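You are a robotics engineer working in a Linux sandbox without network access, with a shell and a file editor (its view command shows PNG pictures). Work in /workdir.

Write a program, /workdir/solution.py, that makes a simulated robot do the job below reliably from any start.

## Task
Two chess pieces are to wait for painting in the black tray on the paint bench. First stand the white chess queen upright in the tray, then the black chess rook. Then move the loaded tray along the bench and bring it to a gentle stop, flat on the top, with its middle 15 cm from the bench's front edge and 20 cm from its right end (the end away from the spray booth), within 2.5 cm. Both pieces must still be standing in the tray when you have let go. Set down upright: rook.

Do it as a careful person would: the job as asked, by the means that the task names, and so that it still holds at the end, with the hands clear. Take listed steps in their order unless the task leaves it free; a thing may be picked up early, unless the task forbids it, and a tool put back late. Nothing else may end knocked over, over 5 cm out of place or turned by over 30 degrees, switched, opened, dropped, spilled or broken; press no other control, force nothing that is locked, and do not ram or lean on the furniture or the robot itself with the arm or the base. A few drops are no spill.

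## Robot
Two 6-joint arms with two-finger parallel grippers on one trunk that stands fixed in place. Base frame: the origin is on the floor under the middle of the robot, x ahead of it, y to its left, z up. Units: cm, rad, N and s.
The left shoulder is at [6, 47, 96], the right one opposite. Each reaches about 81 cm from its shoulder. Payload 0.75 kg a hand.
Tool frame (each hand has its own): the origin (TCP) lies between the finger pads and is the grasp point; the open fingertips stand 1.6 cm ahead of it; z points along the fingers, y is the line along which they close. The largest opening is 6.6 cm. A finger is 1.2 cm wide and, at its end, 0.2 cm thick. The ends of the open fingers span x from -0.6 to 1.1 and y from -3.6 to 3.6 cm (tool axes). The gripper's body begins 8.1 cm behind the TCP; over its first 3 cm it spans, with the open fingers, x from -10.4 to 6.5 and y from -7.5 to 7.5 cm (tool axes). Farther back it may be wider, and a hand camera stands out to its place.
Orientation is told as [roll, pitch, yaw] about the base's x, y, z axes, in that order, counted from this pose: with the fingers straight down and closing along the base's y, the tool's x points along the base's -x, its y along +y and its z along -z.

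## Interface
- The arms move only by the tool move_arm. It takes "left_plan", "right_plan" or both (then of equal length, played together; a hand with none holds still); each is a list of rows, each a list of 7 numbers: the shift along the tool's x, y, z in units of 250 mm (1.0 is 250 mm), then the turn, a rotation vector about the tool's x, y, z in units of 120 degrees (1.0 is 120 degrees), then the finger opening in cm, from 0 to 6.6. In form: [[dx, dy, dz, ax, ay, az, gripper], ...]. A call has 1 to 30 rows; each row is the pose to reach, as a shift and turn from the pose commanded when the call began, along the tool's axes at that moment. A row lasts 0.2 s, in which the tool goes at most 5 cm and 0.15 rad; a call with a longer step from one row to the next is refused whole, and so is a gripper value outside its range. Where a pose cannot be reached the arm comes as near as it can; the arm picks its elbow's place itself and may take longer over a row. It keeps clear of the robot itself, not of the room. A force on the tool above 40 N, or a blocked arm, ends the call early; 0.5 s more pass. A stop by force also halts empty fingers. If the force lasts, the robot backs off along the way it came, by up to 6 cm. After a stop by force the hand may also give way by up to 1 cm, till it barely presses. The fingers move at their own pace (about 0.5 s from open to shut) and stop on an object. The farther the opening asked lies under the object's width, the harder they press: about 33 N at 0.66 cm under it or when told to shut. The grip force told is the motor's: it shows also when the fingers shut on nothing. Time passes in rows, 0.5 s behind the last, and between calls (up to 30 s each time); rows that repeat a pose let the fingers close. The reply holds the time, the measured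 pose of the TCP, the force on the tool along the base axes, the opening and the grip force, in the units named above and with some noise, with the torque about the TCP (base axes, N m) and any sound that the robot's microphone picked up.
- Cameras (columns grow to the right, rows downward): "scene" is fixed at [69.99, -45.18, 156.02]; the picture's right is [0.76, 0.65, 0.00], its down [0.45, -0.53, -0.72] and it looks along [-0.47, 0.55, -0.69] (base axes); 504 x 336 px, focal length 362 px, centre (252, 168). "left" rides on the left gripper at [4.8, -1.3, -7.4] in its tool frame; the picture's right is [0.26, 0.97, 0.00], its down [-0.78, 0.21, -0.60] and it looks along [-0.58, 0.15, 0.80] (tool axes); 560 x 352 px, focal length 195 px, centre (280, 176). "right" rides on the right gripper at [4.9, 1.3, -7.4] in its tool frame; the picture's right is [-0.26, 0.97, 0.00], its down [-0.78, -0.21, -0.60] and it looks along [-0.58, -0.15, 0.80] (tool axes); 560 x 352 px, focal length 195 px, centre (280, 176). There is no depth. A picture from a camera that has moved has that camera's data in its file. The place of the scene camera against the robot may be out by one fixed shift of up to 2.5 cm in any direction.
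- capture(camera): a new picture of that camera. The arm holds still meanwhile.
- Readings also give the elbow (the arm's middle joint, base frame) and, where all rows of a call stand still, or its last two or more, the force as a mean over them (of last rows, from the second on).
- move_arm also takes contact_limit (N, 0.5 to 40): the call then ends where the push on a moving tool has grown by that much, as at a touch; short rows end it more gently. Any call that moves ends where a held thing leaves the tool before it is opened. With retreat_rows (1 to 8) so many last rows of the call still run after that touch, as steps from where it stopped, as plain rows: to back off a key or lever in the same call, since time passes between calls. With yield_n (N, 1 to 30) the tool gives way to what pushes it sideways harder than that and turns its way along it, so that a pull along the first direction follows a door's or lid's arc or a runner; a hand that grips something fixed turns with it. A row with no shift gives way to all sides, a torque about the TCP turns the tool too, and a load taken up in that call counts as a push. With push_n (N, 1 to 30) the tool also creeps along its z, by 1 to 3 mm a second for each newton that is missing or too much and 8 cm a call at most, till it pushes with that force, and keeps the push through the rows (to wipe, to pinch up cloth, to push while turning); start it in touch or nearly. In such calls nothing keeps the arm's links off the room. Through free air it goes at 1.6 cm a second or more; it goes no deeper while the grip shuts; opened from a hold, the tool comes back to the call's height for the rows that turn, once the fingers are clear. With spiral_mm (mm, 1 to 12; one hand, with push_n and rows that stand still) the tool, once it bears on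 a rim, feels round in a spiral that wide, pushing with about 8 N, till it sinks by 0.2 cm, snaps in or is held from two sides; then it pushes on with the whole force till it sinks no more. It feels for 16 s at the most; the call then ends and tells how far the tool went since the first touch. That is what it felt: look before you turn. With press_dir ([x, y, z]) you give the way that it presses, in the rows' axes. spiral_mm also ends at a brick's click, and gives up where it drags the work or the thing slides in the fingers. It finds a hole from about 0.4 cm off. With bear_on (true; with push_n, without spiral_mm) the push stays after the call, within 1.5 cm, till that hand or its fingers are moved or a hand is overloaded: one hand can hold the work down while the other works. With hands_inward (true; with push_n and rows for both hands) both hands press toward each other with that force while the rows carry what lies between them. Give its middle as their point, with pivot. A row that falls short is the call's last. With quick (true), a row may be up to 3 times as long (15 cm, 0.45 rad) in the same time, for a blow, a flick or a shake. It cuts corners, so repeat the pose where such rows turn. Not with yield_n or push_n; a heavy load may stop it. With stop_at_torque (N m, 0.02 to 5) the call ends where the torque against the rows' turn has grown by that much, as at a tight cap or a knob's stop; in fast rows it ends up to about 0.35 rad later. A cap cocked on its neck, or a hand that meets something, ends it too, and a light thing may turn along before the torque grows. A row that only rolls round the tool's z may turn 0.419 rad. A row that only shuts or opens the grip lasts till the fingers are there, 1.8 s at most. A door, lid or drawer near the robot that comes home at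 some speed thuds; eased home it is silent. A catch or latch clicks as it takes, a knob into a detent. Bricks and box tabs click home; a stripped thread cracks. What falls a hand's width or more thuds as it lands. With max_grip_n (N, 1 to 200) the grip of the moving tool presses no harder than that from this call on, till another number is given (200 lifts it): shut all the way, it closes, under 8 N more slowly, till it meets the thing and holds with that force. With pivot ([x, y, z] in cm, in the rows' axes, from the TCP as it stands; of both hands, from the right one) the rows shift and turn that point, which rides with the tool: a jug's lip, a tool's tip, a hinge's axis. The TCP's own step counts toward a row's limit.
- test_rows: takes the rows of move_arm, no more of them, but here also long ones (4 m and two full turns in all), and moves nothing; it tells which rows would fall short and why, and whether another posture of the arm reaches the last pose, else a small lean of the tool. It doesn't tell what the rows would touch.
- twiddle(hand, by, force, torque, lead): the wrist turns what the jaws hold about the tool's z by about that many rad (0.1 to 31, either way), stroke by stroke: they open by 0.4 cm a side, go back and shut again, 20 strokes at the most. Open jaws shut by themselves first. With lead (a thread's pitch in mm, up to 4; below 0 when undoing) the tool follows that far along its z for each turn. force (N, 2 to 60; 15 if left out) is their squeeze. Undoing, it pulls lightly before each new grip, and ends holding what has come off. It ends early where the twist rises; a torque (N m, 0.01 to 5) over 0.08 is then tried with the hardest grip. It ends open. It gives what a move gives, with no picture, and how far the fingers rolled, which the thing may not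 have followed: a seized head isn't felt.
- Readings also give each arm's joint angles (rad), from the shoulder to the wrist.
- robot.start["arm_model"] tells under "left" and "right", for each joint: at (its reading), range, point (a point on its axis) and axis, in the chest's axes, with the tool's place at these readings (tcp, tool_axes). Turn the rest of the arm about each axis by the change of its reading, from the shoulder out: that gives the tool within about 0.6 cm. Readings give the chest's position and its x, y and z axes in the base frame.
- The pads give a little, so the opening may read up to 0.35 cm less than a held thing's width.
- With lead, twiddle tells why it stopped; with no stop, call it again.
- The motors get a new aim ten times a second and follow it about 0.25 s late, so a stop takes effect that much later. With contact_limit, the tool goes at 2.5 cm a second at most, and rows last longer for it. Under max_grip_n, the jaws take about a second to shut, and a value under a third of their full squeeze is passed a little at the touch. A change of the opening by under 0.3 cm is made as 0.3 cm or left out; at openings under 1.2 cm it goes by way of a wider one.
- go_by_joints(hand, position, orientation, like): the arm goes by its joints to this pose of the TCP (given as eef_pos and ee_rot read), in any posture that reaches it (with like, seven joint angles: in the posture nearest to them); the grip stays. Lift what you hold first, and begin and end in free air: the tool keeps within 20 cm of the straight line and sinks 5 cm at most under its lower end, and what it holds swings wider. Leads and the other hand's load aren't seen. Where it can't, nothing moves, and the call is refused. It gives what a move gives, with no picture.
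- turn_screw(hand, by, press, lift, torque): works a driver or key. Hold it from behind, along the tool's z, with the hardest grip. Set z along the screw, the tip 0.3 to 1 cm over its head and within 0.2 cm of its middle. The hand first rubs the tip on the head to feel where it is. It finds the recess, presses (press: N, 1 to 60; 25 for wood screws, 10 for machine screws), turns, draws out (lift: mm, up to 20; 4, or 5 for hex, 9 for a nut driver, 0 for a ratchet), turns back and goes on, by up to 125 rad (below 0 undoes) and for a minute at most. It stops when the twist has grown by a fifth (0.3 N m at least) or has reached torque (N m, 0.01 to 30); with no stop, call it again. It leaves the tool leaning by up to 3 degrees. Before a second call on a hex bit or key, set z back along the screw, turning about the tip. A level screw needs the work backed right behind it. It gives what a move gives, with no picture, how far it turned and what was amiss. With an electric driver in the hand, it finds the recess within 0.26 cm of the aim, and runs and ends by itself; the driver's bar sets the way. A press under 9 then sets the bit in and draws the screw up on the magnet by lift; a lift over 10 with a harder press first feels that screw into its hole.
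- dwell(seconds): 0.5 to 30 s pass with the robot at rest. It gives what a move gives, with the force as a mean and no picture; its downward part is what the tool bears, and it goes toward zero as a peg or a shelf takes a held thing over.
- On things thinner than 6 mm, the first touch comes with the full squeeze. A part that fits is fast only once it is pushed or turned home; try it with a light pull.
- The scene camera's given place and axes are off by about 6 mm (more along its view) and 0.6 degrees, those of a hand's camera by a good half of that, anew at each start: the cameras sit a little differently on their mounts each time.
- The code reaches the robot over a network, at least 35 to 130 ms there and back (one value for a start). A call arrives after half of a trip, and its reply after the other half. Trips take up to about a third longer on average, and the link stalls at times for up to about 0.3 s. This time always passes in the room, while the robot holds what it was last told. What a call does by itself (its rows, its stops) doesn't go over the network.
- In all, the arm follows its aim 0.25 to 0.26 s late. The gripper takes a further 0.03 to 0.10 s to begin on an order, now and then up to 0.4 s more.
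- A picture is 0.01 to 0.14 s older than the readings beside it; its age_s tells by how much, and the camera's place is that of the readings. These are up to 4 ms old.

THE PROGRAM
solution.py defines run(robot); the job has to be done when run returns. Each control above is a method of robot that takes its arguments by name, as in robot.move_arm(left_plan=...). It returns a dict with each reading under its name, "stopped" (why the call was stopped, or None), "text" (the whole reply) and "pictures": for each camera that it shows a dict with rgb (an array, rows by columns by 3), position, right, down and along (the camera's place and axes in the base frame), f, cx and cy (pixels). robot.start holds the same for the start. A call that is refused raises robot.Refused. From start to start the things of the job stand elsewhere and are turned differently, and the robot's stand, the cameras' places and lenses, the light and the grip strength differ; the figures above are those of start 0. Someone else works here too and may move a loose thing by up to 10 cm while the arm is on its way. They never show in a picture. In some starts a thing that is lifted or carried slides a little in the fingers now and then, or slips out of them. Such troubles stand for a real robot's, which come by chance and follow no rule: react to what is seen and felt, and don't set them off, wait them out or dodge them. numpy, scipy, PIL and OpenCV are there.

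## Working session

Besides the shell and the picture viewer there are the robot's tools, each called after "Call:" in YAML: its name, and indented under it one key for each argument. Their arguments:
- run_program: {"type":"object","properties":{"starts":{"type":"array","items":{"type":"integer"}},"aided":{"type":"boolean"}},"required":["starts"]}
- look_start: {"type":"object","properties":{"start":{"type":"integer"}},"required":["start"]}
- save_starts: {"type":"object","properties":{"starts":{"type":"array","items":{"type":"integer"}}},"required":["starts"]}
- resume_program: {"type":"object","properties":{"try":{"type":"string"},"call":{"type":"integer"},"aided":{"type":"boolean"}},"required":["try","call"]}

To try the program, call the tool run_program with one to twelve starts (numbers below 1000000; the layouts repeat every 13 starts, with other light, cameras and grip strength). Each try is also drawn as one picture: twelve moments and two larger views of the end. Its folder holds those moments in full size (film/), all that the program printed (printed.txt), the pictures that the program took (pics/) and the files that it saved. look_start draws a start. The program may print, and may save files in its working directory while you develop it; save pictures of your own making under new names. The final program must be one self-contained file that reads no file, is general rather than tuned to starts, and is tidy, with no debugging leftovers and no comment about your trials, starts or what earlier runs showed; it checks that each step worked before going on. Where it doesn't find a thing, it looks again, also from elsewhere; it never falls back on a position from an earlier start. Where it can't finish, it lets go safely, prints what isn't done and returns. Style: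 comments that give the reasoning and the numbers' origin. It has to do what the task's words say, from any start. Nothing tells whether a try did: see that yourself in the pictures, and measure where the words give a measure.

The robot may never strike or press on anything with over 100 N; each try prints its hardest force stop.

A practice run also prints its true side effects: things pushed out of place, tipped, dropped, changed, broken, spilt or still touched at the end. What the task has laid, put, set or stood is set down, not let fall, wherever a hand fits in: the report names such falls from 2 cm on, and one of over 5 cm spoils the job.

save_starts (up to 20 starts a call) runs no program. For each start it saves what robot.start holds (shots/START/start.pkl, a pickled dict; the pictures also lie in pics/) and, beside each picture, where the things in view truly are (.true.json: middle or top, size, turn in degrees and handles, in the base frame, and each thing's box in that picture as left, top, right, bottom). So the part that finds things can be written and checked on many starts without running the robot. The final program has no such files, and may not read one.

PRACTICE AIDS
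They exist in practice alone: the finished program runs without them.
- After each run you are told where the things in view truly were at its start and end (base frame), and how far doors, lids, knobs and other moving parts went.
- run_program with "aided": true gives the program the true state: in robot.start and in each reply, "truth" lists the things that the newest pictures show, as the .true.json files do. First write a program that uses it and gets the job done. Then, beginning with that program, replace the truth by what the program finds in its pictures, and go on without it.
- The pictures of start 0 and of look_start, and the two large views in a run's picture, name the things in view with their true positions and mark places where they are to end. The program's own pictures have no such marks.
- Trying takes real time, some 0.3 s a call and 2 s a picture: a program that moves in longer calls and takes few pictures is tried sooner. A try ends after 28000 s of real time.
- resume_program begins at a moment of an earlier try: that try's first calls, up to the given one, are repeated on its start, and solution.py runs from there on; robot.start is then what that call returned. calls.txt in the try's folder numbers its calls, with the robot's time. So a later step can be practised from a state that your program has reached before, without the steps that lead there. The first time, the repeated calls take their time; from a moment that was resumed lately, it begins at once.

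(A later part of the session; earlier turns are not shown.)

```bash
cd /workdir/dev; cat src/10_head.py src/20_geom.py src/30_view.py src/35_map.py
```

```text
"""Stand the queen, then the rook, in the black tray; then slide the tray to its place.

The hands are some degrees off their readings, so every hand picture is first located
against a map of the bench's wood grain. That gives the true pose of the hand, and the
outlines of the pieces, the tray and the bench are then fitted in the located pictures.
Lengths are in cm and angles in rad, in the base frame unless said otherwise.
"""
import itertools
from collections import Counter
from functools import partial

import cv2
import numpy as np
from scipy.optimize import least_squares
from scipy.spatial import cKDTree
from scipy.spatial.transform import Rotation

DEG = np.pi / 180
UP = np.array([0.0, 0.0, 1.0])

# Height of the bench top in the map: the usual 90 of a workbench. The survey measures each
# hand's height over the real top, so a few cm of difference only shift the map.
TOP = 90.0


class Trouble(Exception):
    """A step did not work; the text says what was seen or felt."""


# ---------------------------------------------------------------------------- geometry

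def turn(vector):
    return Rotation.from_rotvec(vector).as_matrix()


def turn_vector(matrix):
    return Rotation.from_matrix(matrix).as_rotvec()


def orthonormal(matrix):
    u, _, vt = np.linalg.svd(matrix)
    return u @ vt


def wrap(angle, period=2 * np.pi):
    return (angle + period / 2) % period - period / 2


def bearing(vector):
    return np.arctan2(vector[1], vector[0])


def level(heading):
    return np.array([np.cos(heading), np.sin(heading), 0.0])


class Pose:
    """A place and a matrix whose columns are the axes."""

    def __init__(self, place, axes=np.eye(3)):
        self.place, self.axes = np.array(place, float), axes

    def __call__(self, points):
        return np.asarray(points, float) @ self.axes.T + self.place

    def __matmul__(self, other):
        return Pose(self(other.place), self.axes @ other.axes)

    def inverse(self):
        return Pose(-self.place @ self.axes, self.axes.T)

    def shifted(self, shift):
        return Pose(self.place + shift, self.axes)

    def changed(self, change):
        """Turned about its own place by change[:3] and shifted by change[3:]."""
        return Pose(self.place + change[3:], turn(change[:3]) @ self.axes)

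    def change_to(self, other):
        return np.r_[turn_vector(other.axes @ self.axes.T), other.place - self.place]

    def toward(self, other, share):
        return self.changed(self.change_to(other) * share)


FINGERS_DOWN = np.diag([-1.0, 1.0, -1.0])


def hand_axes(heading, lean):
    """Jaws that close level, across the heading; the fingers lean forward along it."""
    return turn(heading * UP) @ turn([0.0, -lean, 0.0]) @ FINGERS_DOWN



def climb(score, spread, first=1500, rounds=10):
    """The change that scores best, found by a cloud of trials that draws together.

    `score` marks a whole array of changes at once; `spread` is how far off each number may be.
    """
    chance = np.random.default_rng(0)
    trials = chance.normal(size=(first, len(spread))) * spread
    trials[0] = 0
    marks, keep = score(trials), max(8, first // 80)
    for step in range(rounds):
        best = np.argsort(-marks)[:keep]
        trials, marks = trials[best], marks[best]
        one, two, three = trials[chance.integers(keep, size=(3, 20 * keep))]
        blur = chance.normal(size=one.shape) * spread * 0.1 * 0.8 ** step
        fresh = one + 0.4 * (two - three) + blur
        trials, marks = np.vstack([trials, fresh]), np.r_[marks, score(fresh)]
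    return trials[np.argmax(marks)], marks.max()


# ---------------------------------------------------------------------------- pictures

# A finger as its camera sees it, in tool axes, with y counted outward from its pad: the two
# corners of the tip, and the two edges that run back from them (per cm along the finger).
TIP_FAR, TIP_NEAR = np.array([-0.32, 0.07, 1.6]), np.array([0.75, 0.12, 1.6])
EDGE_FAR, EDGE_NEAR = np.array([-0.136, 0.0, -1.0]), np.array([0.20, 0.43, -1.0])
FINGER_COVER = np.array([TIP_FAR + 10.5 * EDGE_FAR, TIP_FAR, TIP_NEAR, TIP_NEAR + 3 * EDGE_NEAR,
                         [2.3, 1.0, -3.6], [2.3, 5.0, -3.0], [-1.7, 9.0, -8.9]])


def camera_pose(picture):
    axes = np.array([picture["right"], picture["down"], picture["along"]], float).T
    return Pose(picture["position"], orthonormal(axes))


def on_finger(points, side, width):
    return (points + [0.0, width / 2, 0.0]) * [1, side, 1]


def sample(image, pixels):
    """The image between its pixels; 0 outside."""
    flat = np.clip(pixels, -9, 9999).astype(np.float32).reshape(len(pixels), -1, 2)
    return cv2.remap(image, flat, None, cv2.INTER_LINEAR).reshape(pixels.shape[:-1])


def blurred(image, sigma):
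    return cv2.GaussianBlur(image.astype(np.float32), (0, 0), sigma)


def fill_slices(canvas, pixels, value):
    rings = np.rint(pixels).clip(-9999, 9999).astype(np.int32)
    for lower, upper in zip(rings, rings[1:]):
        cv2.fillConvexPoly(canvas, cv2.convexHull(np.vstack([lower, upper])), value)


class View:
    """A hand camera's picture, told apart into wood, dark and white."""

    def __init__(self, picture, arm):
        self.arm, self.width, self.error = arm, arm.width(), arm.error.copy()
        self.read = camera_pose(picture) @ arm.told_mount.inverse()
        self.focal, self.centre = picture["f"], np.array([picture["cx"], picture["cy"]]) - 0.5
        self.rgb = blurred(picture["rgb"], 0.6) + 2

    def hand(self):
        return self.read.changed(self.error)

    def camera(self):
        return self.hand() @ self.arm.mount

    def project(self, points, camera=None):
        seen = (camera or self.camera()).inverse()(points)
        return self.centre + self.focal * seen[..., :2] / np.maximum(seen[..., 2:], 0.01)

    def rays(self, pixels):
        """Lines of sight in the camera's own axes."""
        flat = (pixels - self.centre) / self.focal
        return np.concatenate([flat, np.ones_like(flat[..., :1])], -1)

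    def uncovered(self, things, margin):
        """The pixels that show neither the fingers nor one of these things."""
        free = np.ones_like(self.free)
        for thing in things:
            if thing.pose is not None:
                fill_slices(free, self.project(thing.pose(thing.rings)), 0)
        return cv2.erode(free, np.ones((margin, margin))) * self.free

    def classify(self):
        """Colours count against this picture's wood, as light and colour cast vary."""
        free = np.ones(self.rgb.shape[:2], np.uint8)
        for side in (-1, 1):
            corners = self.project(on_finger(FINGER_COVER, side, self.width), self.arm.mount)
            cv2.fillPoly(free, [np.rint(corners).astype(np.int32)], 0)
        self.free = cv2.erode(free, np.ones((9, 9))).astype(np.float32)
        red, green, blue = np.moveaxis(self.rgb, -1, 0)
        light, warmth = self.rgb.mean(-1), np.log(red / blue)
        tint = np.log(red * blue / green ** 2)
        # Pale wood has 1.3 to 1.7 times as much red as blue. The brighter half of such
        # pixels is the top; the floor and the bench's front are about half as bright.
        warm = (self.free > 0) & (warmth > 0.15) & (np.abs(tint + 0.15) < 0.2)
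        if not warm.any():
            raise Trouble("a picture shows no bench top")
        top = warm & (light >= 0.75 * np.percentile(light[warm], 90))
        red, green, blue = np.moveaxis(self.rgb / np.median(self.rgb[top], 0), -1, 0)
        self.light = (red + green + blue) / 3
        self.wood = ((np.log(blue / red) < 0.14) & (self.light > 0.35)
                     & (np.abs(np.log(red * blue / green ** 2)) < 0.2)).astype(np.float32)
        # The cues are linear in brightness, so that blur does not move their edges. Against
        # wood, a neutral colour has red, green and blue as 1 to 1.15 to 1.5; bigger steps mark
        # a coloured thing or a paint stain. On black things, only glints are brighter than 0.4.
        coloured = 8 * np.maximum(green - 1.22 * red, blue - 1.35 * green).clip(0)
        pale = 5 * (blue - red) / np.maximum(self.light, 0.5) - 3 * coloured
        self.cues = {"dark": np.clip(1.3 - 1.6 * self.light - coloured, 0, 1),
                     "white": pale.clip(0, 1) * np.clip(3 * self.light - 0.6, 0, 1),
                     "shade": np.log(self.light.clip(0, 0.4) + 0.02),
                     "top": np.clip(self.light, 0, 1) * self.wood}
        return self


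def calibrate_mount(arm, views):
    """Find where the camera sits against the fingers: its bracket is some mm off the drawing.

    The fingers are black in all of the pictures, while what lies behind them changes.
    """
    bright = np.log(np.max([view.rgb.mean(-1) for view in views], 0) + 20)
    along = np.linspace(0.12, 0.88, 8)[:, None]
    edges = [TIP_NEAR + 2.5 * (1 - along) * EDGE_NEAR, TIP_NEAR + along * (TIP_FAR - TIP_NEAR),
             TIP_FAR + 2.5 * along * EDGE_FAR]
    view = views[0]

    def score(shifts):
        total = 0
        for side, edge in itertools.product((-1, 1), edges):
            points = on_finger(edge, side, view.width) - shifts[:, None]
            pixels = view.project(points, arm.told_mount)
            run = pixels[:, -1:] - pixels[:, :1]
            out = run[..., ::-1] * [-side, side] / np.linalg.norm(run, axis=-1, keepdims=True)
            for step in (1, 3):
                total = total + (sample(bright, pixels + step * out)
                                 - sample(bright, pixels - step * out)).mean(1)
        return total

    arm.mount = arm.told_mount.shifted(climb(score, np.full(3, 0.4), 4000)[0])


# ------------------------------------------------------------------------ the bench's map

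CELL = 0.25
# All of the top that the arms can reach, and a hand's width more.
GRID = np.stack(np.meshgrid(np.arange(12, 88, CELL), np.arange(-48, 60, CELL), [TOP],
                            indexing="ij"), -1)[:, :, 0]
PATCH = 12    # cells from the middle of a patch of grain to its edge


def land(places, lines):
    """Where lines of sight from these places meet the bench top."""
    return (places + lines * (TOP - places[..., 2:]) / lines[..., 2:])[..., :2]


def footprint(view):
    """How many cm of the top one pixel spans at each cell, along the line of sight."""
    camera = view.camera()
    depth = (GRID - camera.place) @ camera.axes[:, 2]
    return np.where(depth > 1, depth ** 2 / (view.focal * (camera.place[2] - TOP)), np.inf)


def grain(view, on_top):
    """The wood's fine pattern as seen from straight above, and how well each cell is seen."""
    pixels, span = view.project(GRID), footprint(view)
    clean = cv2.morphologyEx(view.wood, cv2.MORPH_CLOSE, np.ones((3, 3))) * view.free
    clean = cv2.erode(clean, np.ones((5, 5)), borderValue=0)
    seen = ((sample(clean, pixels) > 0.9) & (span < 0.9) & on_top).astype(np.float32)
    shade = np.log(view.light + 0.03)
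    shade = np.where(span < 0.15, sample(blurred(shade, 1.2), pixels), sample(shade, pixels))
    # Shadows are wider than 1.2 cm, and the seams would outweigh the grain if not clipped.
    fine, wide = (blurred(shade * seen, cm / CELL) / (blurred(seen, cm / CELL) + 1e-4)
                  for cm in (0.25, 1.2))
    return np.clip(fine - wide, -0.08, 0.08) * seen, seen


def likeness(one, other, reach):
    """Patches of one grain picture, each with its correlation at every shift in the other."""
    wide, wide_seen = (np.pad(image, reach) for image in other)
    size = 2 * PATCH + 1
    shared = cv2.blur(one[1] * other[1], (size, size))[PATCH:-PATCH:PATCH, PATCH:-PATCH:PATCH]
    noise = size ** 2 * 0.003 ** 2
    for row, column in np.argwhere(shared > 0.45) * PATCH:
        patch, seen = (image[row:row + size, column:column + size] for image in one)
        window = np.s_[row:row + size + 2 * reach, column:column + size + 2 * reach]
        product, power, own_power = (cv2.matchTemplate(a, b, cv2.TM_CCORR) for a, b in (
            (wide[window], patch), (wide[window] ** 2, seen), (wide_seen[window], patch ** 2)))
        yield (GRID[row + PATCH, column + PATCH],
               product / np.sqrt((np.abs(power) + noise) * (np.abs(own_power) + noise)))


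def matches(one, other, reach):
    """Places of the same grain in both, and weights that are weak along the fibres."""
    for place, table in likeness(one, other, reach):
        row, column = np.unravel_index(table.argmax(), table.shape)
        if table.max() < 0.6 or not (0 < row < 2 * reach and 0 < column < 2 * reach):
            continue
        near = table[row - 1:row + 2, column - 1:column + 2].astype(float)
        slope = np.array([near[2, 1] - near[0, 1], near[1, 2] - near[1, 0]]) / 2
        skew = (near[0, 2] + near[2, 0] - near[0, 0] - near[2, 2]) / 4
        bend = np.array([[2 * near[1, 1] - near[2, 1] - near[0, 1], skew],
                         [skew, 2 * near[1, 1] - near[1, 2] - near[1, 0]]])
        sharpness, ways = np.linalg.eigh(bend)
        if sharpness[0] > 1e-3:
            shift = np.array([row, column]) - reach + np.linalg.solve(bend, slope)
            weight = (ways * np.sqrt(sharpness / (1.02 - table.max()))).T * 2.5 / CELL
            yield place, place + np.r_[shift * CELL, 0], weight


def errors_spread(degrees, cm):
    return np.repeat([degrees * DEG, cm], 3)


class GrainMap:
    """The wood grain of the bench top, against which pictures are located."""

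    def __init__(self):
        self.on_top = np.ones(GRID.shape[:2], bool)
        self.clear()

    def clear(self):
        self.total, self.weight = np.zeros((2, *GRID.shape[:2]), np.float32)

    def add(self, view):
        pattern, seen = grain(view, self.on_top)
        weight = seen / (footprint(view).clip(0.2, 1) ** 2).astype(np.float32)
        self.total += pattern * weight
        self.weight += weight

    def picture(self):
        return self.total / (self.weight + 1e-6), (self.weight > 0).astype(np.float32)

    def backdrop(self, view):
        """The pixels that have the top behind them; against wall or floor no outline is sure."""
        camera = view.camera()
        pixels = np.dstack(np.indices(view.free.shape)[::-1])[::4, ::4] + 1.5
        lines = view.rays(pixels) @ camera.axes.T
        lines[..., 2] = np.minimum(lines[..., 2], -0.01)
        top = cv2.dilate(self.on_top.astype(np.float32), np.ones((7, 7)))
        return cv2.resize(sample(top, cells_of(land(camera.place, lines))), view.free.shape[::-1])

    def search(self, views, spread):
        """Bring views of one arm near to their true poses, from as far off as `spread`."""
        reach = 32    # cells: the 8 cm that 10 degrees make at the far side of the bench
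        found = [(view.camera().place, view.hand().place, place, table) for view in views
                 for place, table in likeness(grain(view, self.on_top), self.picture(), reach)]
        if len(found) < 4:
            return
        eyes, hands, places, tables = map(np.array, zip(*found))
        tables = np.pad(np.maximum(tables, 0) ** 2, ((0, 0), (1, 1), (1, 1)))

        def score(changes):
            turns = turn(changes[:, :3]).transpose(0, 2, 1)
            landed = land(hands + changes[:, None, 3:] + (eyes - hands) @ turns,
                          (places - eyes) @ turns)
            cells = np.rint((landed - places[:, :2]) / CELL).astype(int) + reach + 1
            rows, columns = np.moveaxis(cells.clip(0, 2 * reach + 2), -1, 0)
            return tables[np.arange(len(places)), rows, columns].mean(1)

        change = climb(score, spread, 8000)[0]
        for view in views:
            view.error = view.read.change_to(view.hand().changed(change))

    def locate(self, view):
        """Set a view's true pose; returns whether enough of the grain agrees on it."""
        expected = view.error
        # The readings' error changes by up to some 2 degrees and 0.5 cm with the posture.
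        spread = errors_spread(2.0, 0.5)
        self.search([view], spread)
        for reach in (6, 3):
            found = list(matches(grain(view, self.on_top), self.picture(), reach))
            if len(found) < 6:
                view.error = expected
                return False
            here, there, weights = map(np.array, zip(*found))
            rays = view.rays(view.project(here))

            def misfit(error):
                camera = view.read.changed(error) @ view.arm.mount
                miss = land(camera.place, rays @ camera.axes.T) - there[:, :2]
                return np.r_[(weights @ miss[..., None]).ravel(), (error - expected) / spread * 2]

            fit = least_squares(misfit, view.error, x_scale=spread, loss="cauchy", f_scale=1.5)
            view.error = fit.x
        agreeing = np.sum(np.linalg.norm(fit.fun[:-6].reshape(-1, 2), axis=1) < 2)
        # A few patches may agree by chance; the more surprising the pose, the more it takes.
        located = agreeing >= min(10 + 2 * np.sum(((view.error - expected) / spread) ** 2), 30)
        note(f"look {view.arm.name} agree {agreeing} {located} d {(view.error - expected)[:3] / DEG} {(view.error - expected)[3:]}")
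        if not located:
            view.error = expected
        return located

    def adjust(self, views, reach):
        """Fit all poses at once to the grain that the views share, and draw the map anew.

        The readings give the scale and the frame: an arm's error stays within about 0.7
        degrees and 0.15 cm while the hand keeps its direction, and is itself some degrees
        and some mm (in height, also whatever the top differs from TOP).
        """
        grains = [grain(view, self.on_top) for view in views]
        found = [(i, j, views[i].rays(views[i].project(here)),
                  views[j].rays(views[j].project(there)), weight)
                 for i, j in itertools.combinations(range(len(views)), 2)
                 for here, there, weight in matches(grains[i], grains[j], reach)]
        # Two views that fit share some 90 patches of grain; by chance, under 10.
        pairs = Counter(match[:2] for match in found)
        if sum(count > 20 for count in pairs.values()) < len(views) * (len(views) - 1) / 4:
            raise Trouble("the pictures of the bench top do not fit together")
        first, second, first_rays, second_rays, weights = map(np.array, zip(*found))
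        sides = np.array([view.arm.side for view in views])
        heights = np.array([view.camera().place[2] - TOP for view in views])
        own_spread = np.r_[[4 * DEG] * 3, 0.5, 0.5, 2.0]

        def misfit(flat, trust):
            errors = flat.reshape(-1, 6)
            cameras = [v.read.changed(e) @ v.arm.mount for v, e in zip(views, errors)]
            places, axes = np.array([c.place for c in cameras]), np.array([c.axes for c in cameras])
            miss = np.subtract(*(land(places[k], (axes[k] @ rays[..., None])[..., 0])
                                 for k, rays in ((first, first_rays), (second, second_rays))))
            # Counted at the first scale, or a smaller map would seem to fit better.
            miss *= heights.mean() / (places[:, 2] - TOP).mean()
            parts = [(trust * (weights @ miss[..., None])[..., 0]).ravel()]
            for side in set(sides):
                mean = errors[sides == side].mean(0)
                parts += [((errors[sides == side] - mean) / errors_spread(0.7, 0.15)).ravel(),
                          mean / own_spread]
            return np.concatenate(parts)

        flat = np.concatenate([view.error for view in views])
        for _ in range(4):
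            miss = misfit(flat, 1.0)[:2 * len(found)].reshape(-1, 2)
            trust = (1 + (miss ** 2).sum(1, keepdims=True) / 2) ** -0.5
            flat = least_squares(misfit, flat, args=(trust,), max_nfev=3,
                                 x_scale=np.tile(own_spread, len(views))).x
        self.clear()
        for view, error in zip(views, flat.reshape(-1, 6)):
            view.error = error
            self.add(view)

    def build(self, first, second):
        """Make the map from the views of two arms.

        The arms may be 10 degrees off each other, too much for patches of grain to look alike.
        So each arm's views are joined on their own, which levels them, and only then the two.
        """
        for views in (first, second):
            self.clear()
            for last, view in zip(views[:1] + views, views):
                view.error = last.error
                self.search([view], errors_spread(2.0, 0.7))
                self.add(view)
            for reach in (8, 4):
                self.adjust(views, reach)
        self.search(first, np.r_[0.7 * DEG, 0.7 * DEG, 4 * DEG, 1.2, 1.2, 0.7])
        for reach in (8, 4):
            self.adjust(first + second, reach)


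def overhead(frees, image_of, height=0.0):
    """What each view shows at this height over each cell, and how much each one counts.

    `frees` holds each view's usable pixels.
    """
    values, weights = [], []
    for view, free in frees.items():
        pixels = view.project(GRID + height * UP)
        values.append(sample(image_of(view), pixels))
        weights.append((sample(free, pixels) > 0.9) / footprint(view).clip(0.15))
    return np.array(values), np.array(weights)


def cells_of(points):
    """Column and row in the map's pictures."""
    return (points[..., 1::-1] - GRID[0, 0, 1::-1]) / CELL


def find_edge(views, middle, heading, play):
    """An edge of the top near this point, as a point on it and the heading inward from it.

    `play` is how far the heading may be off. A view counts only where it looks out over the
    edge, for the bench's faces are wood too.
    """
    values, weights = overhead({view: view.free for view in views}, lambda view: view.cues["top"])
    outward = np.array([(view.camera().place - GRID) @ level(heading) > 1 for view in views])
    weights = weights ** 2 * outward
    top = ((values * weights).sum(0) / (weights.sum(0) + 1e-6)).astype(np.float32)
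    seen = cv2.erode(weights.any(0).astype(np.float32), np.ones((3, 3)), borderValue=0)
    along = np.arange(-35, 35, 0.5)[:, None]
    for spread, depths in (([play, 10.0], (0.5, 1.5, 3.0)), ([play / 4, 0.5], (0.25, 0.6))):
        def score(changes):
            inward = (turn(changes[:, :1] * UP) @ level(heading))[:, None]
            line = middle + changes[:, 1, None, None] * inward + along * np.cross(UP, inward)
            sides = [cells_of(line + np.multiply.outer([cm, -cm], inward)) for cm in depths]
            return np.mean([(sample(top, inner) - sample(top, outer)) * sample(seen, inner)
                            * sample(seen, outer) for inner, outer in sides], 0).sum(1) * 0.5

        (angle, shift), length = climb(score, np.array(spread), 3000)
        heading += angle
        middle = middle + shift * level(heading)
    if length < 5:    # cm of edge, if it had full contrast
        raise Trouble("an edge of the bench is not to be seen")
    return middle, heading


def find_corner(views):
    """The top's front right corner, with x across the bench and y along it.

    The search begins where the edges of a bench that suits the arms' reach would be. Far more
    of the end is seen than of the front, so the end gives the direction of both.
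    """
    end, along = find_edge(views, np.array([55.0, -25.0, TOP]), np.pi / 2, 4 * DEG)
    front, across = find_edge(views, np.array([30.0, 5.0, TOP]), along - np.pi / 2, 0.0)
    return Pose(front + level(along) * ((end - front) @ level(along)), turn(across * UP))
```

```bash
cd /workdir/dev; cat src/40_things.py
```

```text
# ------------------------------------------------------------------------------ things

TRAY_LENGTH, TRAY_WIDTH, TRAY_HEIGHT = 16.0, 11.0, 3.0
TRAY_CORNER, TRAY_WALL, TRAY_FLOOR = 2.75, 0.5, 0.4
TRAY_CORE = np.array([TRAY_WIDTH / 2 - TRAY_CORNER, TRAY_LENGTH / 2 - TRAY_CORNER, 0])
# Height and radius along each piece, measured from its outline.
QUEEN_PROFILE = [(0, 1.3), (0.33, 1.3), (0.8, 0.86), (2.5, 0.5), (2.6, 0.87), (2.9, 0.52),
                 (5.0, 1.0), (5.2, 0.42), (5.8, 0.18)]
ROOK_PROFILE = [(0, 1.3), (0.3, 1.3), (0.75, 0.88), (2.42, 0.5), (2.52, 0.85), (2.8, 0.52),
                (3.45, 0.92), (4.6, 0.92)]
ROUND = np.array([level(angle) for angle in np.arange(60) * 6 * DEG])


def turned_rings(profile):
    heights, radii = np.array(profile).T
    steps = np.union1d(heights, np.arange(0, heights[-1], 0.2))
    return np.interp(steps, heights, radii)[:, None, None] * ROUND + steps[:, None, None] * UP


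def tray_rings():
    """A box with round corners; its x is across the tray and its y along it."""
    around = np.array([level(angle) for angle in np.arange(120) * 3 * DEG]) * [6, 8, 0]
    core = np.clip(around, -TRAY_CORE, TRAY_CORE)
    rim = core + TRAY_CORNER * (around - core) / np.linalg.norm(around - core, axis=1)[:, None]
    return rim + np.linspace(0, TRAY_HEIGHT, 9)[:, None, None] * UP


def facing(eye, points):
    """Two axes across the line of sight to these points, and where they appear on them, in cm."""
    ahead = points.reshape(-1, 3).mean(0) - eye
    distance = np.linalg.norm(ahead)
    across = np.linalg.svd(ahead[None])[2][1:]
    depths = ((points - eye) @ ahead / distance).clip(0.5)
    return across, (points - eye) @ across.T * distance / depths[..., None]


def outline(eye, rings):
    """Points of a solid that make its outline from this eye, and their directions outward."""
    across, flat = facing(eye, rings)
    flat = (flat - flat.min((0, 1))) * 190 / np.ptp(flat, axis=(0, 1)).max() + 5
    canvas = np.zeros((200, 200), np.uint8)
    fill_slices(canvas, flat, 1)
    border = cv2.findContours(canvas, cv2.RETR_EXTERNAL, cv2.CHAIN_APPROX_NONE)[0][0][:, 0]
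    run = (np.roll(border, -4, 0) - np.roll(border, 4, 0))[::8]
    outward = run[:, ::-1] * [-1, 1] / np.linalg.norm(run, axis=1, keepdims=True).clip(1)
    nearest = cKDTree(flat.reshape(-1, 2)).query(border[::8])[1]
    return rings.reshape(-1, 3)[nearest], outward @ across


class Thing:
    """A solid made of rings, with its origin in the middle of its underside."""

    def __init__(self, name, cue, rings):
        self.name, self.cue, self.rings = name, cue, rings
        self.height = rings[-1, 0, 2]
        self.pose = None

    def middle(self, pose=None):
        return (pose or self.pose)(self.height / 2 * UP)

    def upright(self, pose=None):
        return (pose or self.pose).axes[2, 2] > np.cos(15 * DEG)

    def edges(self, eye, pose):
        """Points on its edges, their directions outward, and how many make the outline."""
        points, outward = outline(eye, pose(self.rings))
        return points, outward, len(points)

    def by_outline(self, view, pose, blur):
        """Probes on both sides of its edges, and a judge of how far the cue falls between."""
        eye = view.camera().place
        points, outward, length = self.edges(eye, pose)
        # A step of under a pixel and a half would be lost in the picture's own blur.
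        step = max(blur, 1.5 * np.linalg.norm(self.middle(pose) - eye) / view.focal)
        probes = points + np.multiply.outer(np.array([-1, -2.6, 1, 2.6]) * step, outward)

        def judge(pixels, free):
            pixels = pixels.reshape(len(pixels), 4, -1, 2)
            values, seen = sample(view.cues[self.cue], pixels), sample(free, pixels).min(1)
            fall = (values[:, :2] - values[:, 2:]).mean(1)
            return (fall * seen).sum(1) / length, seen[:, :length].mean(1)

        return probes.reshape(-1, 3), judge

    def fit(self, frees, method, pose, spread, shares=(1.0, 0.25, 0.08)):
        """Move the solid until it suits the views best, as judged by `method`.

        `frees` holds each view's usable pixels. `spread` tells how far the solid may be turned
        about, and shifted along, its own heading, the level line across that, and the upright.
        Returns the pose, its mark from 0 to 1, and how many whole sights of it were had.
        """
        axes = turn((bearing(pose.axes[:, 1]) - np.pi / 2) * UP)
        for share in shares:
            middle, sights = self.middle(pose), []
            for view, free in frees.items():
                probes, judge = method(view, pose, 0.2 if share == 1 else 0.1)
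                if sample(free, view.project(probes)[None]).any():
                    sights.append((view, view.camera(), probes - middle, judge))
            if not sights:
                return pose, 0.0, 0.0

            def measure(changes):
                turns, shifts = turn(changes[:, :3] @ axes.T), middle + changes[:, 3:] @ axes.T
                return np.sum([judge(view.project(probes @ turns.transpose(0, 2, 1)
                                                  + shifts[:, None], camera), frees[view])
                               for view, camera, probes, judge in sights], 0)

            change = climb(lambda changes: measure(changes)[0], spread * share, 400, 6)[0]
            turning = turn(axes @ change[:3])
            pose = Pose(middle + axes @ change[3:] + turning @ (pose.place - middle),
                        turning @ pose.axes)
        (total,), (shown,) = measure(change[None])
        return pose, total / max(shown, 0.25), shown


class Tray(Thing):
    def __init__(self):
        super().__init__("tray", "dark", tray_rings())

    def edges(self, eye, pose):
        """A wall seen at a slant mirrors the wood; the black then begins at its rim instead."""
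        points, outward, length = super().edges(eye, pose)
        rim, rim_outward = outline(eye, pose(self.rings[[-1, -1]]))
        near = cKDTree(points).query(rim)[0] > 1.0
        return np.vstack([points, rim[near]]), np.vstack([outward, rim_outward[near]]), length

    def covers(self, view, rings, inset):
        """The pixels that the solid between two rings would cover, if so many cm slimmer a side."""
        scale = 1 - 2 * inset / np.array([TRAY_WIDTH, TRAY_LENGTH, np.inf])
        canvas = np.zeros_like(view.free)
        fill_slices(canvas, view.project(self.pose(self.rings[rings] * scale)), 1)
        return canvas

    def zones(self, view):
        """What is seen through the opening: 1 for floor, -1 for wall, 0 within 4 mm of edges."""
        floor, not_wall = (self.covers(view, [1, 1], TRAY_WALL + gap) for gap in (0.4, -0.3))
        return self.covers(view, [-1, -1], TRAY_WALL + 0.4) * (floor + not_wall - 1)

    def is_astray(self, view, free):
        """Whether wood shows where it should be, or black in a band round that place.

        A hand close by sees too little of its outline to tell. A shift by 3 cm changes a tenth
        or more of one of the two areas; a mask that is some mm off, under a thirtieth.
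        """
        core, near, far = (self.covers(view, [0, -1], inset) * free for inset in (1, -1.2, -4))
        return any((wrong * area).sum() > 0.06 * max(area.sum(), 1500)    # pixels
                   for wrong, area in ((view.wood, core), (view.cues["dark"] > 0.85, far - near)))


class Piece(Thing):
    """A chess piece; `head` is the height of the middle of its head, where it is gripped."""

    def __init__(self, name, cue, profile, head):
        super().__init__(name, cue, turned_rings(profile))
        self.head = head
        corners = np.array([(0, 0), *profile, (self.height, 0)])
        line = np.vstack([np.linspace(a, b, int(np.linalg.norm(b - a) / 0.08) + 2)[1:]
                          for a, b in zip(corners, corners[1:])])
        run = np.gradient(line, axis=0)
        run /= np.linalg.norm(run, axis=1, keepdims=True)
        self.skin = (line[:, 1, None, None] * ROUND + line[:, 0, None, None] * UP).reshape(-1, 3)
        self.normals = (run[:, 0, None, None] * ROUND - run[:, 1, None, None] * UP).reshape(-1, 3)

    def resting(self, floor, heading=0.0, tilt=0.0):
        """The pose in which it touches the floor, with its middle over that point of it."""
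        axes = turn(heading * UP) @ turn([0.0, tilt, 0.0])
        place = floor - self.height / 2 * axes[:, 2] * [1, 1, 0]
        return Pose(place - (self.rings @ axes[2]).min() * UP, axes)

    def by_shading(self, view, pose, blur):
        """Probes on and round it, and a judge of how well their brightness suits its shape.

        Black on the black tray has no outline. But the light comes from above and the piece is
        glossy: a face is the brighter the more it looks up, mirrors what is above, and is seen
        at a slant. The weights were fitted to pictures, as log brightness over the tray's floor.
        """
        eye, skin, cell = view.camera().place, pose(self.skin), 0.12 + blur / 2
        across, flat = facing(eye, skin)
        cells = np.rint(flat / cell).astype(int).clip(-30, 30) + 35
        nearest = np.full((71, 71), -1)
        order = np.argsort(-np.linalg.norm(skin - eye, axis=1))
        nearest[tuple(cells[order].T)] = order
        on = nearest[nearest >= 0]
        around = cv2.dilate(np.uint8(nearest >= 0), np.ones((5, 5))) > (nearest >= 0)
        probes = np.vstack([skin[on], skin.mean(0) + (np.argwhere(around) - 35) * cell @ across])
        normals, back = self.normals[on] @ pose.axes.T, np.cross(*across)
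        back *= np.sign(back[2])
        squarely = (normals @ back).clip(0)
        mirrored = 2 * squarely * normals[:, 2] - back[2]
        due = 0.36 * normals[:, 2].clip(0) + 0.44 * mirrored + 0.78 * (1 - squarely) ** 2 - 0.43

        def judge(pixels, zones):
            zone, shade, sums = sample(zones, pixels), sample(view.cues["shade"], pixels), 0
            # The walls are darker than the floor by 1. The two are taken apart, each about its
            # own mean, or the step between them would pass for the piece.
            for seen, behind in ((zone.clip(0), 0.0), ((-zone).clip(0), -1.0)):
                one, other = (values - (values * seen).sum(1, keepdims=True)
                              / (seen.sum(1, keepdims=True) + 1e-6)
                              for values in (shade, np.r_[due, np.full(around.sum(), behind)]))
                # The 0.1 keeps faint patterns, such as noise and soft shadows, from counting.
                terms = np.broadcast_arrays(one * other, one ** 2 + 0.1 ** 2, other ** 2, 1)
                sums = sums + (terms * seen).mean(2)
            product, power, due_power, shown = sums
            # A true match correlates by 0.4 to 0.7; the 1.35 puts that on the outlines' scale.
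            return 1.35 * product / np.sqrt(power * due_power + 1e-9) * shown, shown

        return probes, judge


def on_bench_spread(degrees, cm):
    return np.array([0, 0, degrees * DEG, cm, cm, 0])


def blobs(frees, cue, height, size, on_top, count):
    """The likeliest places of a thing this many cm across, seen alike by all views."""
    values, weights = overhead(frees, lambda view: view.cues[cue], height)
    weights = np.minimum(weights, 3)
    agreed = np.exp((np.log(values + 0.1) * weights).sum(0) / (weights.sum(0) + 1e-6)) - 0.1
    seen = weights.any(0) & on_top
    inner, outer = (blurred(agreed * seen, cm / CELL) / (blurred(seen, cm / CELL) + 0.05)
                    for cm in (size / 4, size))
    # Counting the surroundings double keeps the corners of larger things out.
    peaks = np.where(seen, inner - 2 * outer, -9)
    places = []
    for _ in range(count):
        places.append(GRID[np.unravel_index(peaks.argmax(), peaks.shape)])
        peaks[np.linalg.norm(GRID - places[-1], axis=-1) < size] = -9
    return places
```

```bash
cd /workdir/dev; cat src/50_arm.py src/60_room.py src/70_scene.py
```

```text
# -------------------------------------------------------------------------------- arms

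ROW_TIME, MOST_ROWS, WIDE_OPEN = 0.2, 30, 6.6    # from the robot's description
MOST_STRAIN = 1.2    # on the scale of Arm.strain: 1.5 cm short of full stretch


class Link:
    """The robot and its newest readings."""

    def __init__(self, robot):
        self.robot, self.readings = robot, robot.start

    def call(self, control, **arguments):
        try:
            self.readings = getattr(self.robot, control)(**arguments)
        except self.robot.Refused as refusal:
            raise Trouble(f"the robot refused a move ({refusal})") from refusal
        return self.readings


class Arm:
    """One arm, moved in terms of where its hand truly is."""

    def __init__(self, link, name):
        self.link, self.name = link, name
        self.side = 1 if name == "left" else -1
        start = link.robot.start
        model = start["arm_model"][name]
        chest = Pose(start["chest position"], orthonormal(np.array(start["chest axes"]).T))
        self.used = [i for i, (low, high) in enumerate(model["range"]) if high > low]
        self.at, self.limits, points, axes = (
            np.array(model[key])[self.used] for key in ("at", "range", "point", "axis"))
        self.pivots = chest(points)
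        self.spins = axes @ chest.axes.T / np.linalg.norm(axes, axis=1, keepdims=True)
        self.tool = chest @ Pose(model["tcp"], orthonormal(np.array(model["tool_axes"]).T))
        self.shoulder = self.pivots[1]
        self.hand_length = np.linalg.norm(self.tool.place - self.pivots[4])
        self.upper_arm, self.forearm = np.linalg.norm(
            self.pivots[[2, 4]] - self.pivots[[1, 2]], axis=1)
        picture = start["pictures"][name]
        self.mount = self.told_mount = self.read().inverse() @ camera_pose(picture)
        self.error = np.zeros(6)    # from the pose as read to the true one
        self.lag = np.zeros(6)      # by how much each joint's command leads it now
        self.opening = WIDE_OPEN

    def read(self):
        readings = self.link.readings
        axes = Rotation.from_euler("xyz", readings[self.name + "_ee_rot"]).as_matrix()
        return Pose(readings[self.name + "_eef_pos"], axes @ FINGERS_DOWN)

    def pose(self):
        return self.read().changed(self.error)

    def width(self):
        return self.link.readings[self.name + "_width"]

    def joints(self):
        return np.array(self.link.readings[self.name + "_joint angles"])[self.used]

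    def forward(self, joints):
        """The tool's pose, and each joint's pivot and axis."""
        frame, pivots, spins = Pose(np.zeros(3)), [], []
        for pivot, spin, axes in zip(self.pivots, self.spins,
                                     turn(self.spins * (joints - self.at)[:, None])):
            pivots.append(frame(pivot))
            spins.append(frame.axes @ spin)
            frame = frame @ Pose(pivot - axes @ pivot, axes)
        return frame @ self.tool, np.array(pivots), np.array(spins)

    def solve(self, target, joints):
        """Joint angles for a pose as read, by damped least squares from the given ones."""
        weights = np.repeat([self.hand_length, 1.0], 3)
        for _ in range(40):
            tool, pivots, spins = self.forward(joints)
            miss = tool.change_to(target) * weights
            if np.linalg.norm(miss) < 0.002:
                break
            rate = np.hstack([spins, np.cross(spins, tool.place - pivots)]) * weights
            joints = joints + np.clip(
                np.linalg.solve(rate @ rate.T + 0.1 * np.eye(6), rate @ miss), -0.3, 0.3)
        return joints

    def span(self, pose):
        """From the shoulder to the wrist."""
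        return pose(-self.hand_length * UP) - self.shoulder

    def friction(self, pose):
        """How far friction holds each joint behind its command, from the shoulder out.

        It is half of the dead band between commands and readings. That of the joint that lifts
        the whole arm grows with its load, and so with the reach.
        """
        lifting = np.interp(np.linalg.norm(self.span(pose)[:2]), [15, 38], [0.66, 1.1])
        return np.array([0.12, lifting, 0.45, 0.15, 0.25, 0.15]) * DEG

    def twist(self, pose):
        """How far the hand's heading is turned from the direction in which the arm reaches."""
        return wrap(bearing(pose.axes[:, 1]) - np.pi / 2 - bearing(self.span(pose)))

    def strain(self, pose):
        """How near a pose is to the arm's limits: 0 at ease, and about 1 close to them."""
        span = self.span(pose)
        length, facing = np.linalg.norm(span), bearing(span)
        # The last 2.5 cm of stretch take so much torque that the force reading nears its stop.
        stretch = 1 - (self.upper_arm + self.forearm - 2.5 - length) / 5
        if stretch > MOST_STRAIN or length < 25:
            return np.inf
        slope = np.arcsin(span[2] / length) - np.arccos(
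            (length ** 2 + self.forearm ** 2 - self.upper_arm ** 2) / (2 * length * self.forearm))
        bend = np.arccos((level(facing) * np.cos(slope) + UP * np.sin(slope)) @ pose.axes[:, 2])
        return max(0, stretch, 1 - (self.limits[4, 1] - 0.15 - bend) / 0.3,
                   abs(self.twist(pose)) / (95 * DEG))

    def play(self, poses, **options):
        """One call through these true poses; returns why it stopped, or None.

        A joint that turns round has to cross its dead band first, which would drop or raise
        the hand by up to 2 cm. So each row's command leads each joint by its friction lag.
        """
        def command(aim):
            return aim.changed(self.forward(joints)[0].change_to(self.forward(joints + lag)[0]))

        behind = turned_at = joints = self.solve(self.read(), self.joints())
        lag, rows = self.lag, []
        origin = command(self.read()).inverse()
        for aim in (pose.changed(-self.error) for pose in poses):
            joints, friction = self.solve(aim, joints), self.friction(aim)
            moving = np.abs(joints - behind) > 0.04 * DEG    # less is lost in the readings
            turned_at = np.where(moving & ((joints - behind) * lag < 0), behind, turned_at)
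            lag = np.where(moving, np.sign(joints - behind) * friction, lag)
            behind = np.where(moving, joints, behind)
            step = origin @ command(aim)
            row = [*step.place / 25, *turn_vector(step.axes) / (120 * DEG), self.opening]
            rows.append([float(value) for value in row])
        stopped = self.link.call("move_arm", **{self.name + "_plan": rows}, **options)["stopped"]
        reached = self.solve(self.read(), self.joints())
        followed = (reached - turned_at) * np.sign(lag) > 0.1 * DEG
        stuck_lag = np.clip(joints + lag - reached, -friction, friction)
        # A stop takes the command back to about where the hand is.
        self.lag = np.zeros(6) if stopped else np.where(followed, lag, stuck_lag)
        return stopped

    def glide(self, target, speed=8.0, **options):
        """A straight move that starts and ends softly; returns why it stopped, or None."""
        start = self.pose()
        change = start.change_to(target)
        # A mean of 0.27 rad/s peaks at 0.08 rad a row, and the lags may add 0.065 to that.
        seconds = max(np.linalg.norm(change[3:]) / speed, np.linalg.norm(change[:3]) / 0.27)
        count = max(2, int(np.ceil(seconds / ROW_TIME)) + 1)
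        if count > MOST_ROWS:
            return (self.glide(start.toward(target, 0.5), speed, **options)
                    or self.glide(target, speed, **options))
        shares = np.arange(1, count + 1) / count
        return self.play([start.toward(target, s * s * (3 - 2 * s)) for s in shares], **options)

    def go(self, target, speed=8.0, within=np.inf):
        """Move through free air, and mend what friction leaves, down to `within`."""
        for tries_left in range(3, -1, -1):
            stopped = self.glide(target, speed)
            if not stopped:
                if np.linalg.norm(self.pose().place - target.place) < within:
                    break
            # Near full stretch, the joints' friction alone can read as 40 N and stop the arm.
            elif not (tries_left and "force" in stopped and self.strain(self.pose()) > 0.7):
                raise Trouble(f"the {self.name} arm was stopped: {stopped}")

    def hold_still(self, count, **options):
        rows = [[0.0] * 6 + [self.opening]] * count
        self.link.call("move_arm", **{self.name + "_plan": rows}, **options)

    def set_jaws(self, opening, **options):
        self.opening = float(opening)
        self.hold_still(3, **options)

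    def touch_down(self):
        """Let the hand sink with a light push, until what it holds is borne from below.

        Joint friction hides so light a touch in the force reading; it shows in that the hand
        sinks no more. Under 3 N, the push is too weak to get past that friction surely.
        """
        for _ in range(8):
            before = self.pose()
            self.hold_still(9, push_n=3.0, press_dir=(-UP @ before.axes).tolist())
            self.lag = self.friction(before) * [0, 1, 1, 0, 0, 0]    # these two joints bear down
            note(f"touch {self.pose().place - before.place} F {self.link.readings[self.name + '_mean force']} w {self.width()}")
            if self.pose().place[2] > before.place[2] - 0.1:
                return
        raise Trouble(f"the {self.name} hand meets nothing below it")



# ------------------------------------------------------------------------ room to move in

def hand_points(width):
    """Points on the fingers and on the front of the gripper's body, in tool axes."""
    back = np.arange(0, 8, 0.6)[:, None]
    near, far = TIP_NEAR + back * EDGE_NEAR, TIP_FAR + back * EDGE_FAR
    edges = np.vstack([near, far, near * [1, 0, 1], far * [1, 0, 1] + near * [0, 1, 0]])
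    body = np.array(list(itertools.product(
        np.linspace(-10.4, 6.5, 12), np.linspace(-7.5, 7.5, 11), (-8.1, -11.0))))
    return np.vstack([on_finger(edges, -1, width), on_finger(edges, 1, width), body])


def solid_points(thing):
    """Points on a thing's surface; for the tray, on its walls alone."""
    return thing.rings[::2, ::3].reshape(-1, 3)


def clutter(views, on_top, things):
    """Points in whatever else stands on the bench: where no view sees wood through it."""
    solid, points = on_top.copy(), []
    wholes = {view: view.free for view in views}
    frees = {view: view.uncovered(things, 9) for view in views}
    for height in np.arange(0.5, 12, 0.75):
        wood, weights = overhead(wholes, lambda view: view.wood, height)
        shown = overhead(wholes, frees.get, height)[0] > 0.5
        solid &= (shown & (weights > 0)).any(0) & ~((wood > 0.5) & (weights > 0)).any(0)
        # Specks under a cm across are stains and seams.
        solid = cv2.morphologyEx(solid.astype(np.uint8), cv2.MORPH_OPEN, np.ones((4, 4))) > 0
        points.append(GRID[::2, ::2][solid[::2, ::2]] + height * UP)
    return np.vstack(points)


class Room:
    """What a hand, and what it holds, has to keep away from."""

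    def __init__(self, clouds, things):
        points = [np.zeros((1, 3)), *clouds] + [t.pose(solid_points(t)) for t in things]
        self.tree = cKDTree(np.vstack(points))

    def gaps(self, poses, points):
        """The least distance that these points of the hand keep in each pose, up to 3 cm."""
        placed = np.array([pose(points) for pose in poses])
        return self.tree.query(placed, distance_upper_bound=3.0)[0].min(1).clip(0, 3)


# ------------------------------------------------------------------------------- the scene

# A fit in the right place is marked 0.55 to 0.9, and one on bare wood under 0.3. The best of
# all stains and shadows on the top may come to 0.45, so a search of it asks for more.
FOUND_MARK, GOOD_MARK, POOR_MARK = 0.5, 0.45, 0.3
# The task says 15 cm from the front edge and 20 from the right end. The lip that the cameras
# see juts 1 cm beyond the bench's nominal front, and 15.5 is near enough to 15 from either.
GOAL = np.array([15.5, 20.0, 0.0])
SLOT = 2.6    # the pieces stand this far from the tray's middle: 2.6 cm apart, 3.6 from the walls
LYING = 95 * DEG    # the tilt of a piece on its side, as its head is the thinner end


class Scene:
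    """What is known of the bench and of the things on it."""

    def __init__(self, arms):
        # Things are sought as far out as a hand can grip; beyond, the white wall begins.
        self.in_reach = np.min([np.linalg.norm(GRID - arm.shoulder, axis=-1)
                                for arm in arms], 0) < 80
        self.map = GrainMap()
        self.tray = Tray()
        self.queen = Piece("queen", "white", QUEEN_PROFILE, 4.5)
        self.rook = Piece("rook", "dark", ROOK_PROFILE, 4.0)
        self.things = [self.tray, self.queen, self.rook]
        self.corner = self.clutter = None

    def chart(self, left, right):
        self.map, views = GrainMap(), left + right
        self.map.build(left, right)
        self.map.on_top = self.inside_edges(GRID, find_corner(views)) > 0.75
        self.map.adjust(views, 3)
        self.corner = find_corner(views)

    def inside_edges(self, points, corner=None):
        """How far points are from the nearer of the front edge and the right end."""
        return (corner or self.corner).inverse()(points)[..., :2].min(-1)

    def inside_tray(self, points):
        """How far points are inside the tray's walls; below 0 outside them."""
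        if self.tray.pose is None:
            return np.full(np.shape(points)[:-1], -np.inf)
        beyond = (np.abs(self.tray.pose.inverse()(points)) - TRAY_CORE)[..., :2]
        return (TRAY_CORNER - TRAY_WALL - np.linalg.norm(beyond.clip(0), axis=-1)
                - beyond.max(-1).clip(None, 0))

    def through_wall(self, piece, pose):
        """Whether a piece would reach right through the tray's wall, as only a false fit can."""
        points = pose(piece.rings)
        depths = self.inside_tray(points[points[..., 2] < TOP + TRAY_HEIGHT - 0.3])
        return (depths > 0).any() and (depths < -TRAY_WALL).any()

    def floor_under(self, point):
        return np.array([point[0], point[1], TOP + TRAY_FLOOR * (self.inside_tray(point) > 0)])

    def let_rest(self, piece, pose):
        """Expect a piece that is let go in this pose to stand or lie right below."""
        rest = (0.0, 0.0) if piece.upright(pose) else (bearing(pose.axes[:, 2]), LYING)
        piece.pose = piece.resting(self.floor_under(piece.middle(pose)), *rest)

    def stands_in_tray(self, piece):
        """Upright, with its foot (1.3 cm in radius) within the walls, give or take 0.3 cm."""
        return piece.upright() and self.inside_tray(piece.pose.place) > 1.0

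    def tray_miss(self):
        return (self.corner(GOAL) - self.tray.pose.place) * [1, 1, 0]

    def others(self, *but):
        return [thing for thing in self.things if thing not in but and thing.pose is not None]

    def room(self, *but):
        return Room([] if self.clutter is None else [self.clutter], self.others(*but))

    def slots(self, piece):
        """Places in the tray that leave the fingers room beside the other piece."""
        other = self.rook if piece is self.queen else self.queen
        shares = [(0, -1), (0, 1), (0.5, -1.4), (-0.5, -1.4), (0.5, 1.4), (-0.5, 1.4)]
        places = self.tray.pose([[SLOT * x, SLOT * y, TRAY_FLOOR] for x, y in shares])
        gaps = cKDTree(other.pose(solid_points(other))).query(places + UP)[0]
        return list(places[gaps > 3.0][:2])

    def free_places(self, piece, badness):
        """Some good places on the bare bench, 4 cm clear of all else and well off its edges."""
        places, best = GRID[::8, ::8].reshape(-1, 3), []
        places = places[self.inside_edges(places) > 9]
        gaps = self.room(piece).tree.query(places + UP, distance_upper_bound=9)[0]
        for place in sorted(places[gaps > 5.3], key=badness):
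            if len(best) < 5 and all(np.linalg.norm(place - other) > 5 for other in best):
                best.append(place)
        return best

    # Fitting

    def black_on_black(self, thing, pose=None):
        """The rook in the tray: it takes several views from near by to be sure of it there."""
        return thing is self.rook and self.inside_tray(thing.middle(pose)) > 0

    def usable(self, thing, views):
        """The pixels of each view that can show a thing's outline."""
        hiding = self.others(thing) if thing.cue == "dark" else []
        return {view: view.uncovered(hiding, 5) * view.backdrop for view in views}

    def best_fit(self, thing, views, poses, spread):
        """The best fit from any of these poses: the pose, its mark, and how well it is seen."""
        if self.black_on_black(thing, poses[0]):
            # From farther than 30 cm the rook's shading is lost in the grain of the picture.
            method, frees = thing.by_shading, {
                view: view.uncovered(self.others(thing, self.tray), 5)
                * self.tray.zones(view) for view in views
                if np.linalg.norm(view.camera().place - self.tray.pose.place) < 30}
        else:
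            method, frees = thing.by_outline, self.usable(thing, views)

        def ranked(starts, shares):
            fits = (thing.fit(frees, method, start, spread, shares) for start in starts)
            fits = [(pose, mark * (thing is self.tray or not self.through_wall(thing, pose)), shown)
                    for pose, mark, shown in fits]
            return sorted(fits, key=lambda fit: -fit[1] * fit[2])

        return ranked([pose for pose, _, _ in ranked(poses, (1.0,))[:3]], (0.25, 0.08))[0]

    def refit(self, thing, views, cm):
        round_ = thing is not self.tray and thing.upright()
        return self.best_fit(thing, views, [thing.pose], on_bench_spread(0 if round_ else 5, cm))

    def follow(self, thing, views, cm=0.6, least=GOOD_MARK):
        """Measure a thing anew near its last place; returns whether it is there."""
        pose, mark, _ = self.refit(thing, views, cm)
        note(f"follow {thing.name} {(pose.place - thing.pose.place)[:2]} {mark:.2f} shown {_:.2f}")
        if mark > least:
            thing.pose = pose
        return mark > least

    def has_moved(self, thing, view):
        """Whether this one view shows plainly that a thing is no longer at its place."""
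        if self.black_on_black(thing) or np.linalg.norm(view.camera().place - thing.middle()) > 40:
            return False
        if thing is self.tray:
            return thing.is_astray(view, self.usable(thing, [view])[view])
        pose, mark, shown = self.refit(thing, [view], 0.4)
        note(f"glance {thing.name} {(pose.place - thing.pose.place)[:2]} {mark:.2f} shown {shown:.2f}")
        return shown > 0.5 and (mark < POOR_MARK or mark > GOOD_MARK and np.linalg.norm(
            thing.middle(pose) - thing.middle()) > 1.5)

    def find_tray(self, views):
        places = blobs({view: view.free for view in views}, "dark", 2.0, 12.0,
                       self.map.on_top & self.in_reach, 2)
        poses = [Pose(place, turn(angle * DEG * UP)) for place in places for angle in (-60, 0, 60)]
        pose, mark, shown = self.best_fit(self.tray, views, poses, on_bench_spread(25, 2))
        return Pose(pose.place, turn(wrap(bearing(pose.axes[:, 0]), np.pi) * UP)), mark, shown

    def find_piece(self, piece, views, places):
        """The best fit near these places: standing, else lying, else propped on the tray's rim."""
        by_tray, fits = [place for place in places if self.inside_tray(place) > -3], []
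        propped = on_bench_spread(20, 1.2) + [0, 12 * DEG, 0, 0, 0, 0.3]
        for spots, tilts, spread in ((places, [0.0], on_bench_spread(0, 1.2)),
                                     (places, [LYING], on_bench_spread(20, 1.2)),
                                     (by_tray, [60 * DEG, 125 * DEG], propped)):
            poses = [piece.resting(self.floor_under(spot), heading * DEG, tilt) for spot in spots
                     for tilt in tilts for heading in (range(0, 360, 45) if tilt else [0])]
            if poses and not any(mark > 0.65 for _, mark, _ in fits):
                fits.append(self.best_fit(piece, views, poses, spread))
                note(f"  hypothesis {tilts[0] / DEG:.0f} {piece.middle(fits[-1][0])} {fits[-1][1]:.2f} shown {fits[-1][2]:.2f}")
        # One view alone cannot tell a standing piece from a lying one, or from a stain.
        return max(fits, key=lambda fit: fit[1] * min(fit[2], 2), default=(None, 0.0, 0.0))

    def find(self, thing, views):
        """Search the whole top; returns whether the thing was found."""
        if thing is self.tray:
            pose, mark, shown = self.find_tray(views)
        else:
            places = blobs(self.usable(thing, views), thing.cue, 1.2, 3.0,
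                           self.map.on_top & self.in_reach, 6)
            places = [p for p in places if thing is self.queen or self.inside_tray(p) < 0]
            pose, mark, shown = self.find_piece(thing, views, places)
            if mark < FOUND_MARK and thing is self.rook and self.tray.pose is not None:
                places = self.tray.pose([[x, y, 0] for x in (-1.8, 1.8) for y in (-4, 0, 4)])
                pose, mark, shown = self.find_piece(thing, views, places)
        note(f"find {thing.name} {thing.middle(pose)} axis {pose.axes[:, 2]} {mark:.2f} shown {shown:.2f}")
        found = mark > FOUND_MARK and shown > 1.2
        if found:
            thing.pose = pose
        return found

    def missing(self, things, views):
        """Measure things anew, near their last places or else anywhere; returns those not seen.

        A fallen piece is always sought afresh, as it may have rolled or been mistaken.
        """
        return [thing for thing in things if not (
            thing.pose and thing.upright() and self.follow(thing, views) or self.find(thing, views))]
```

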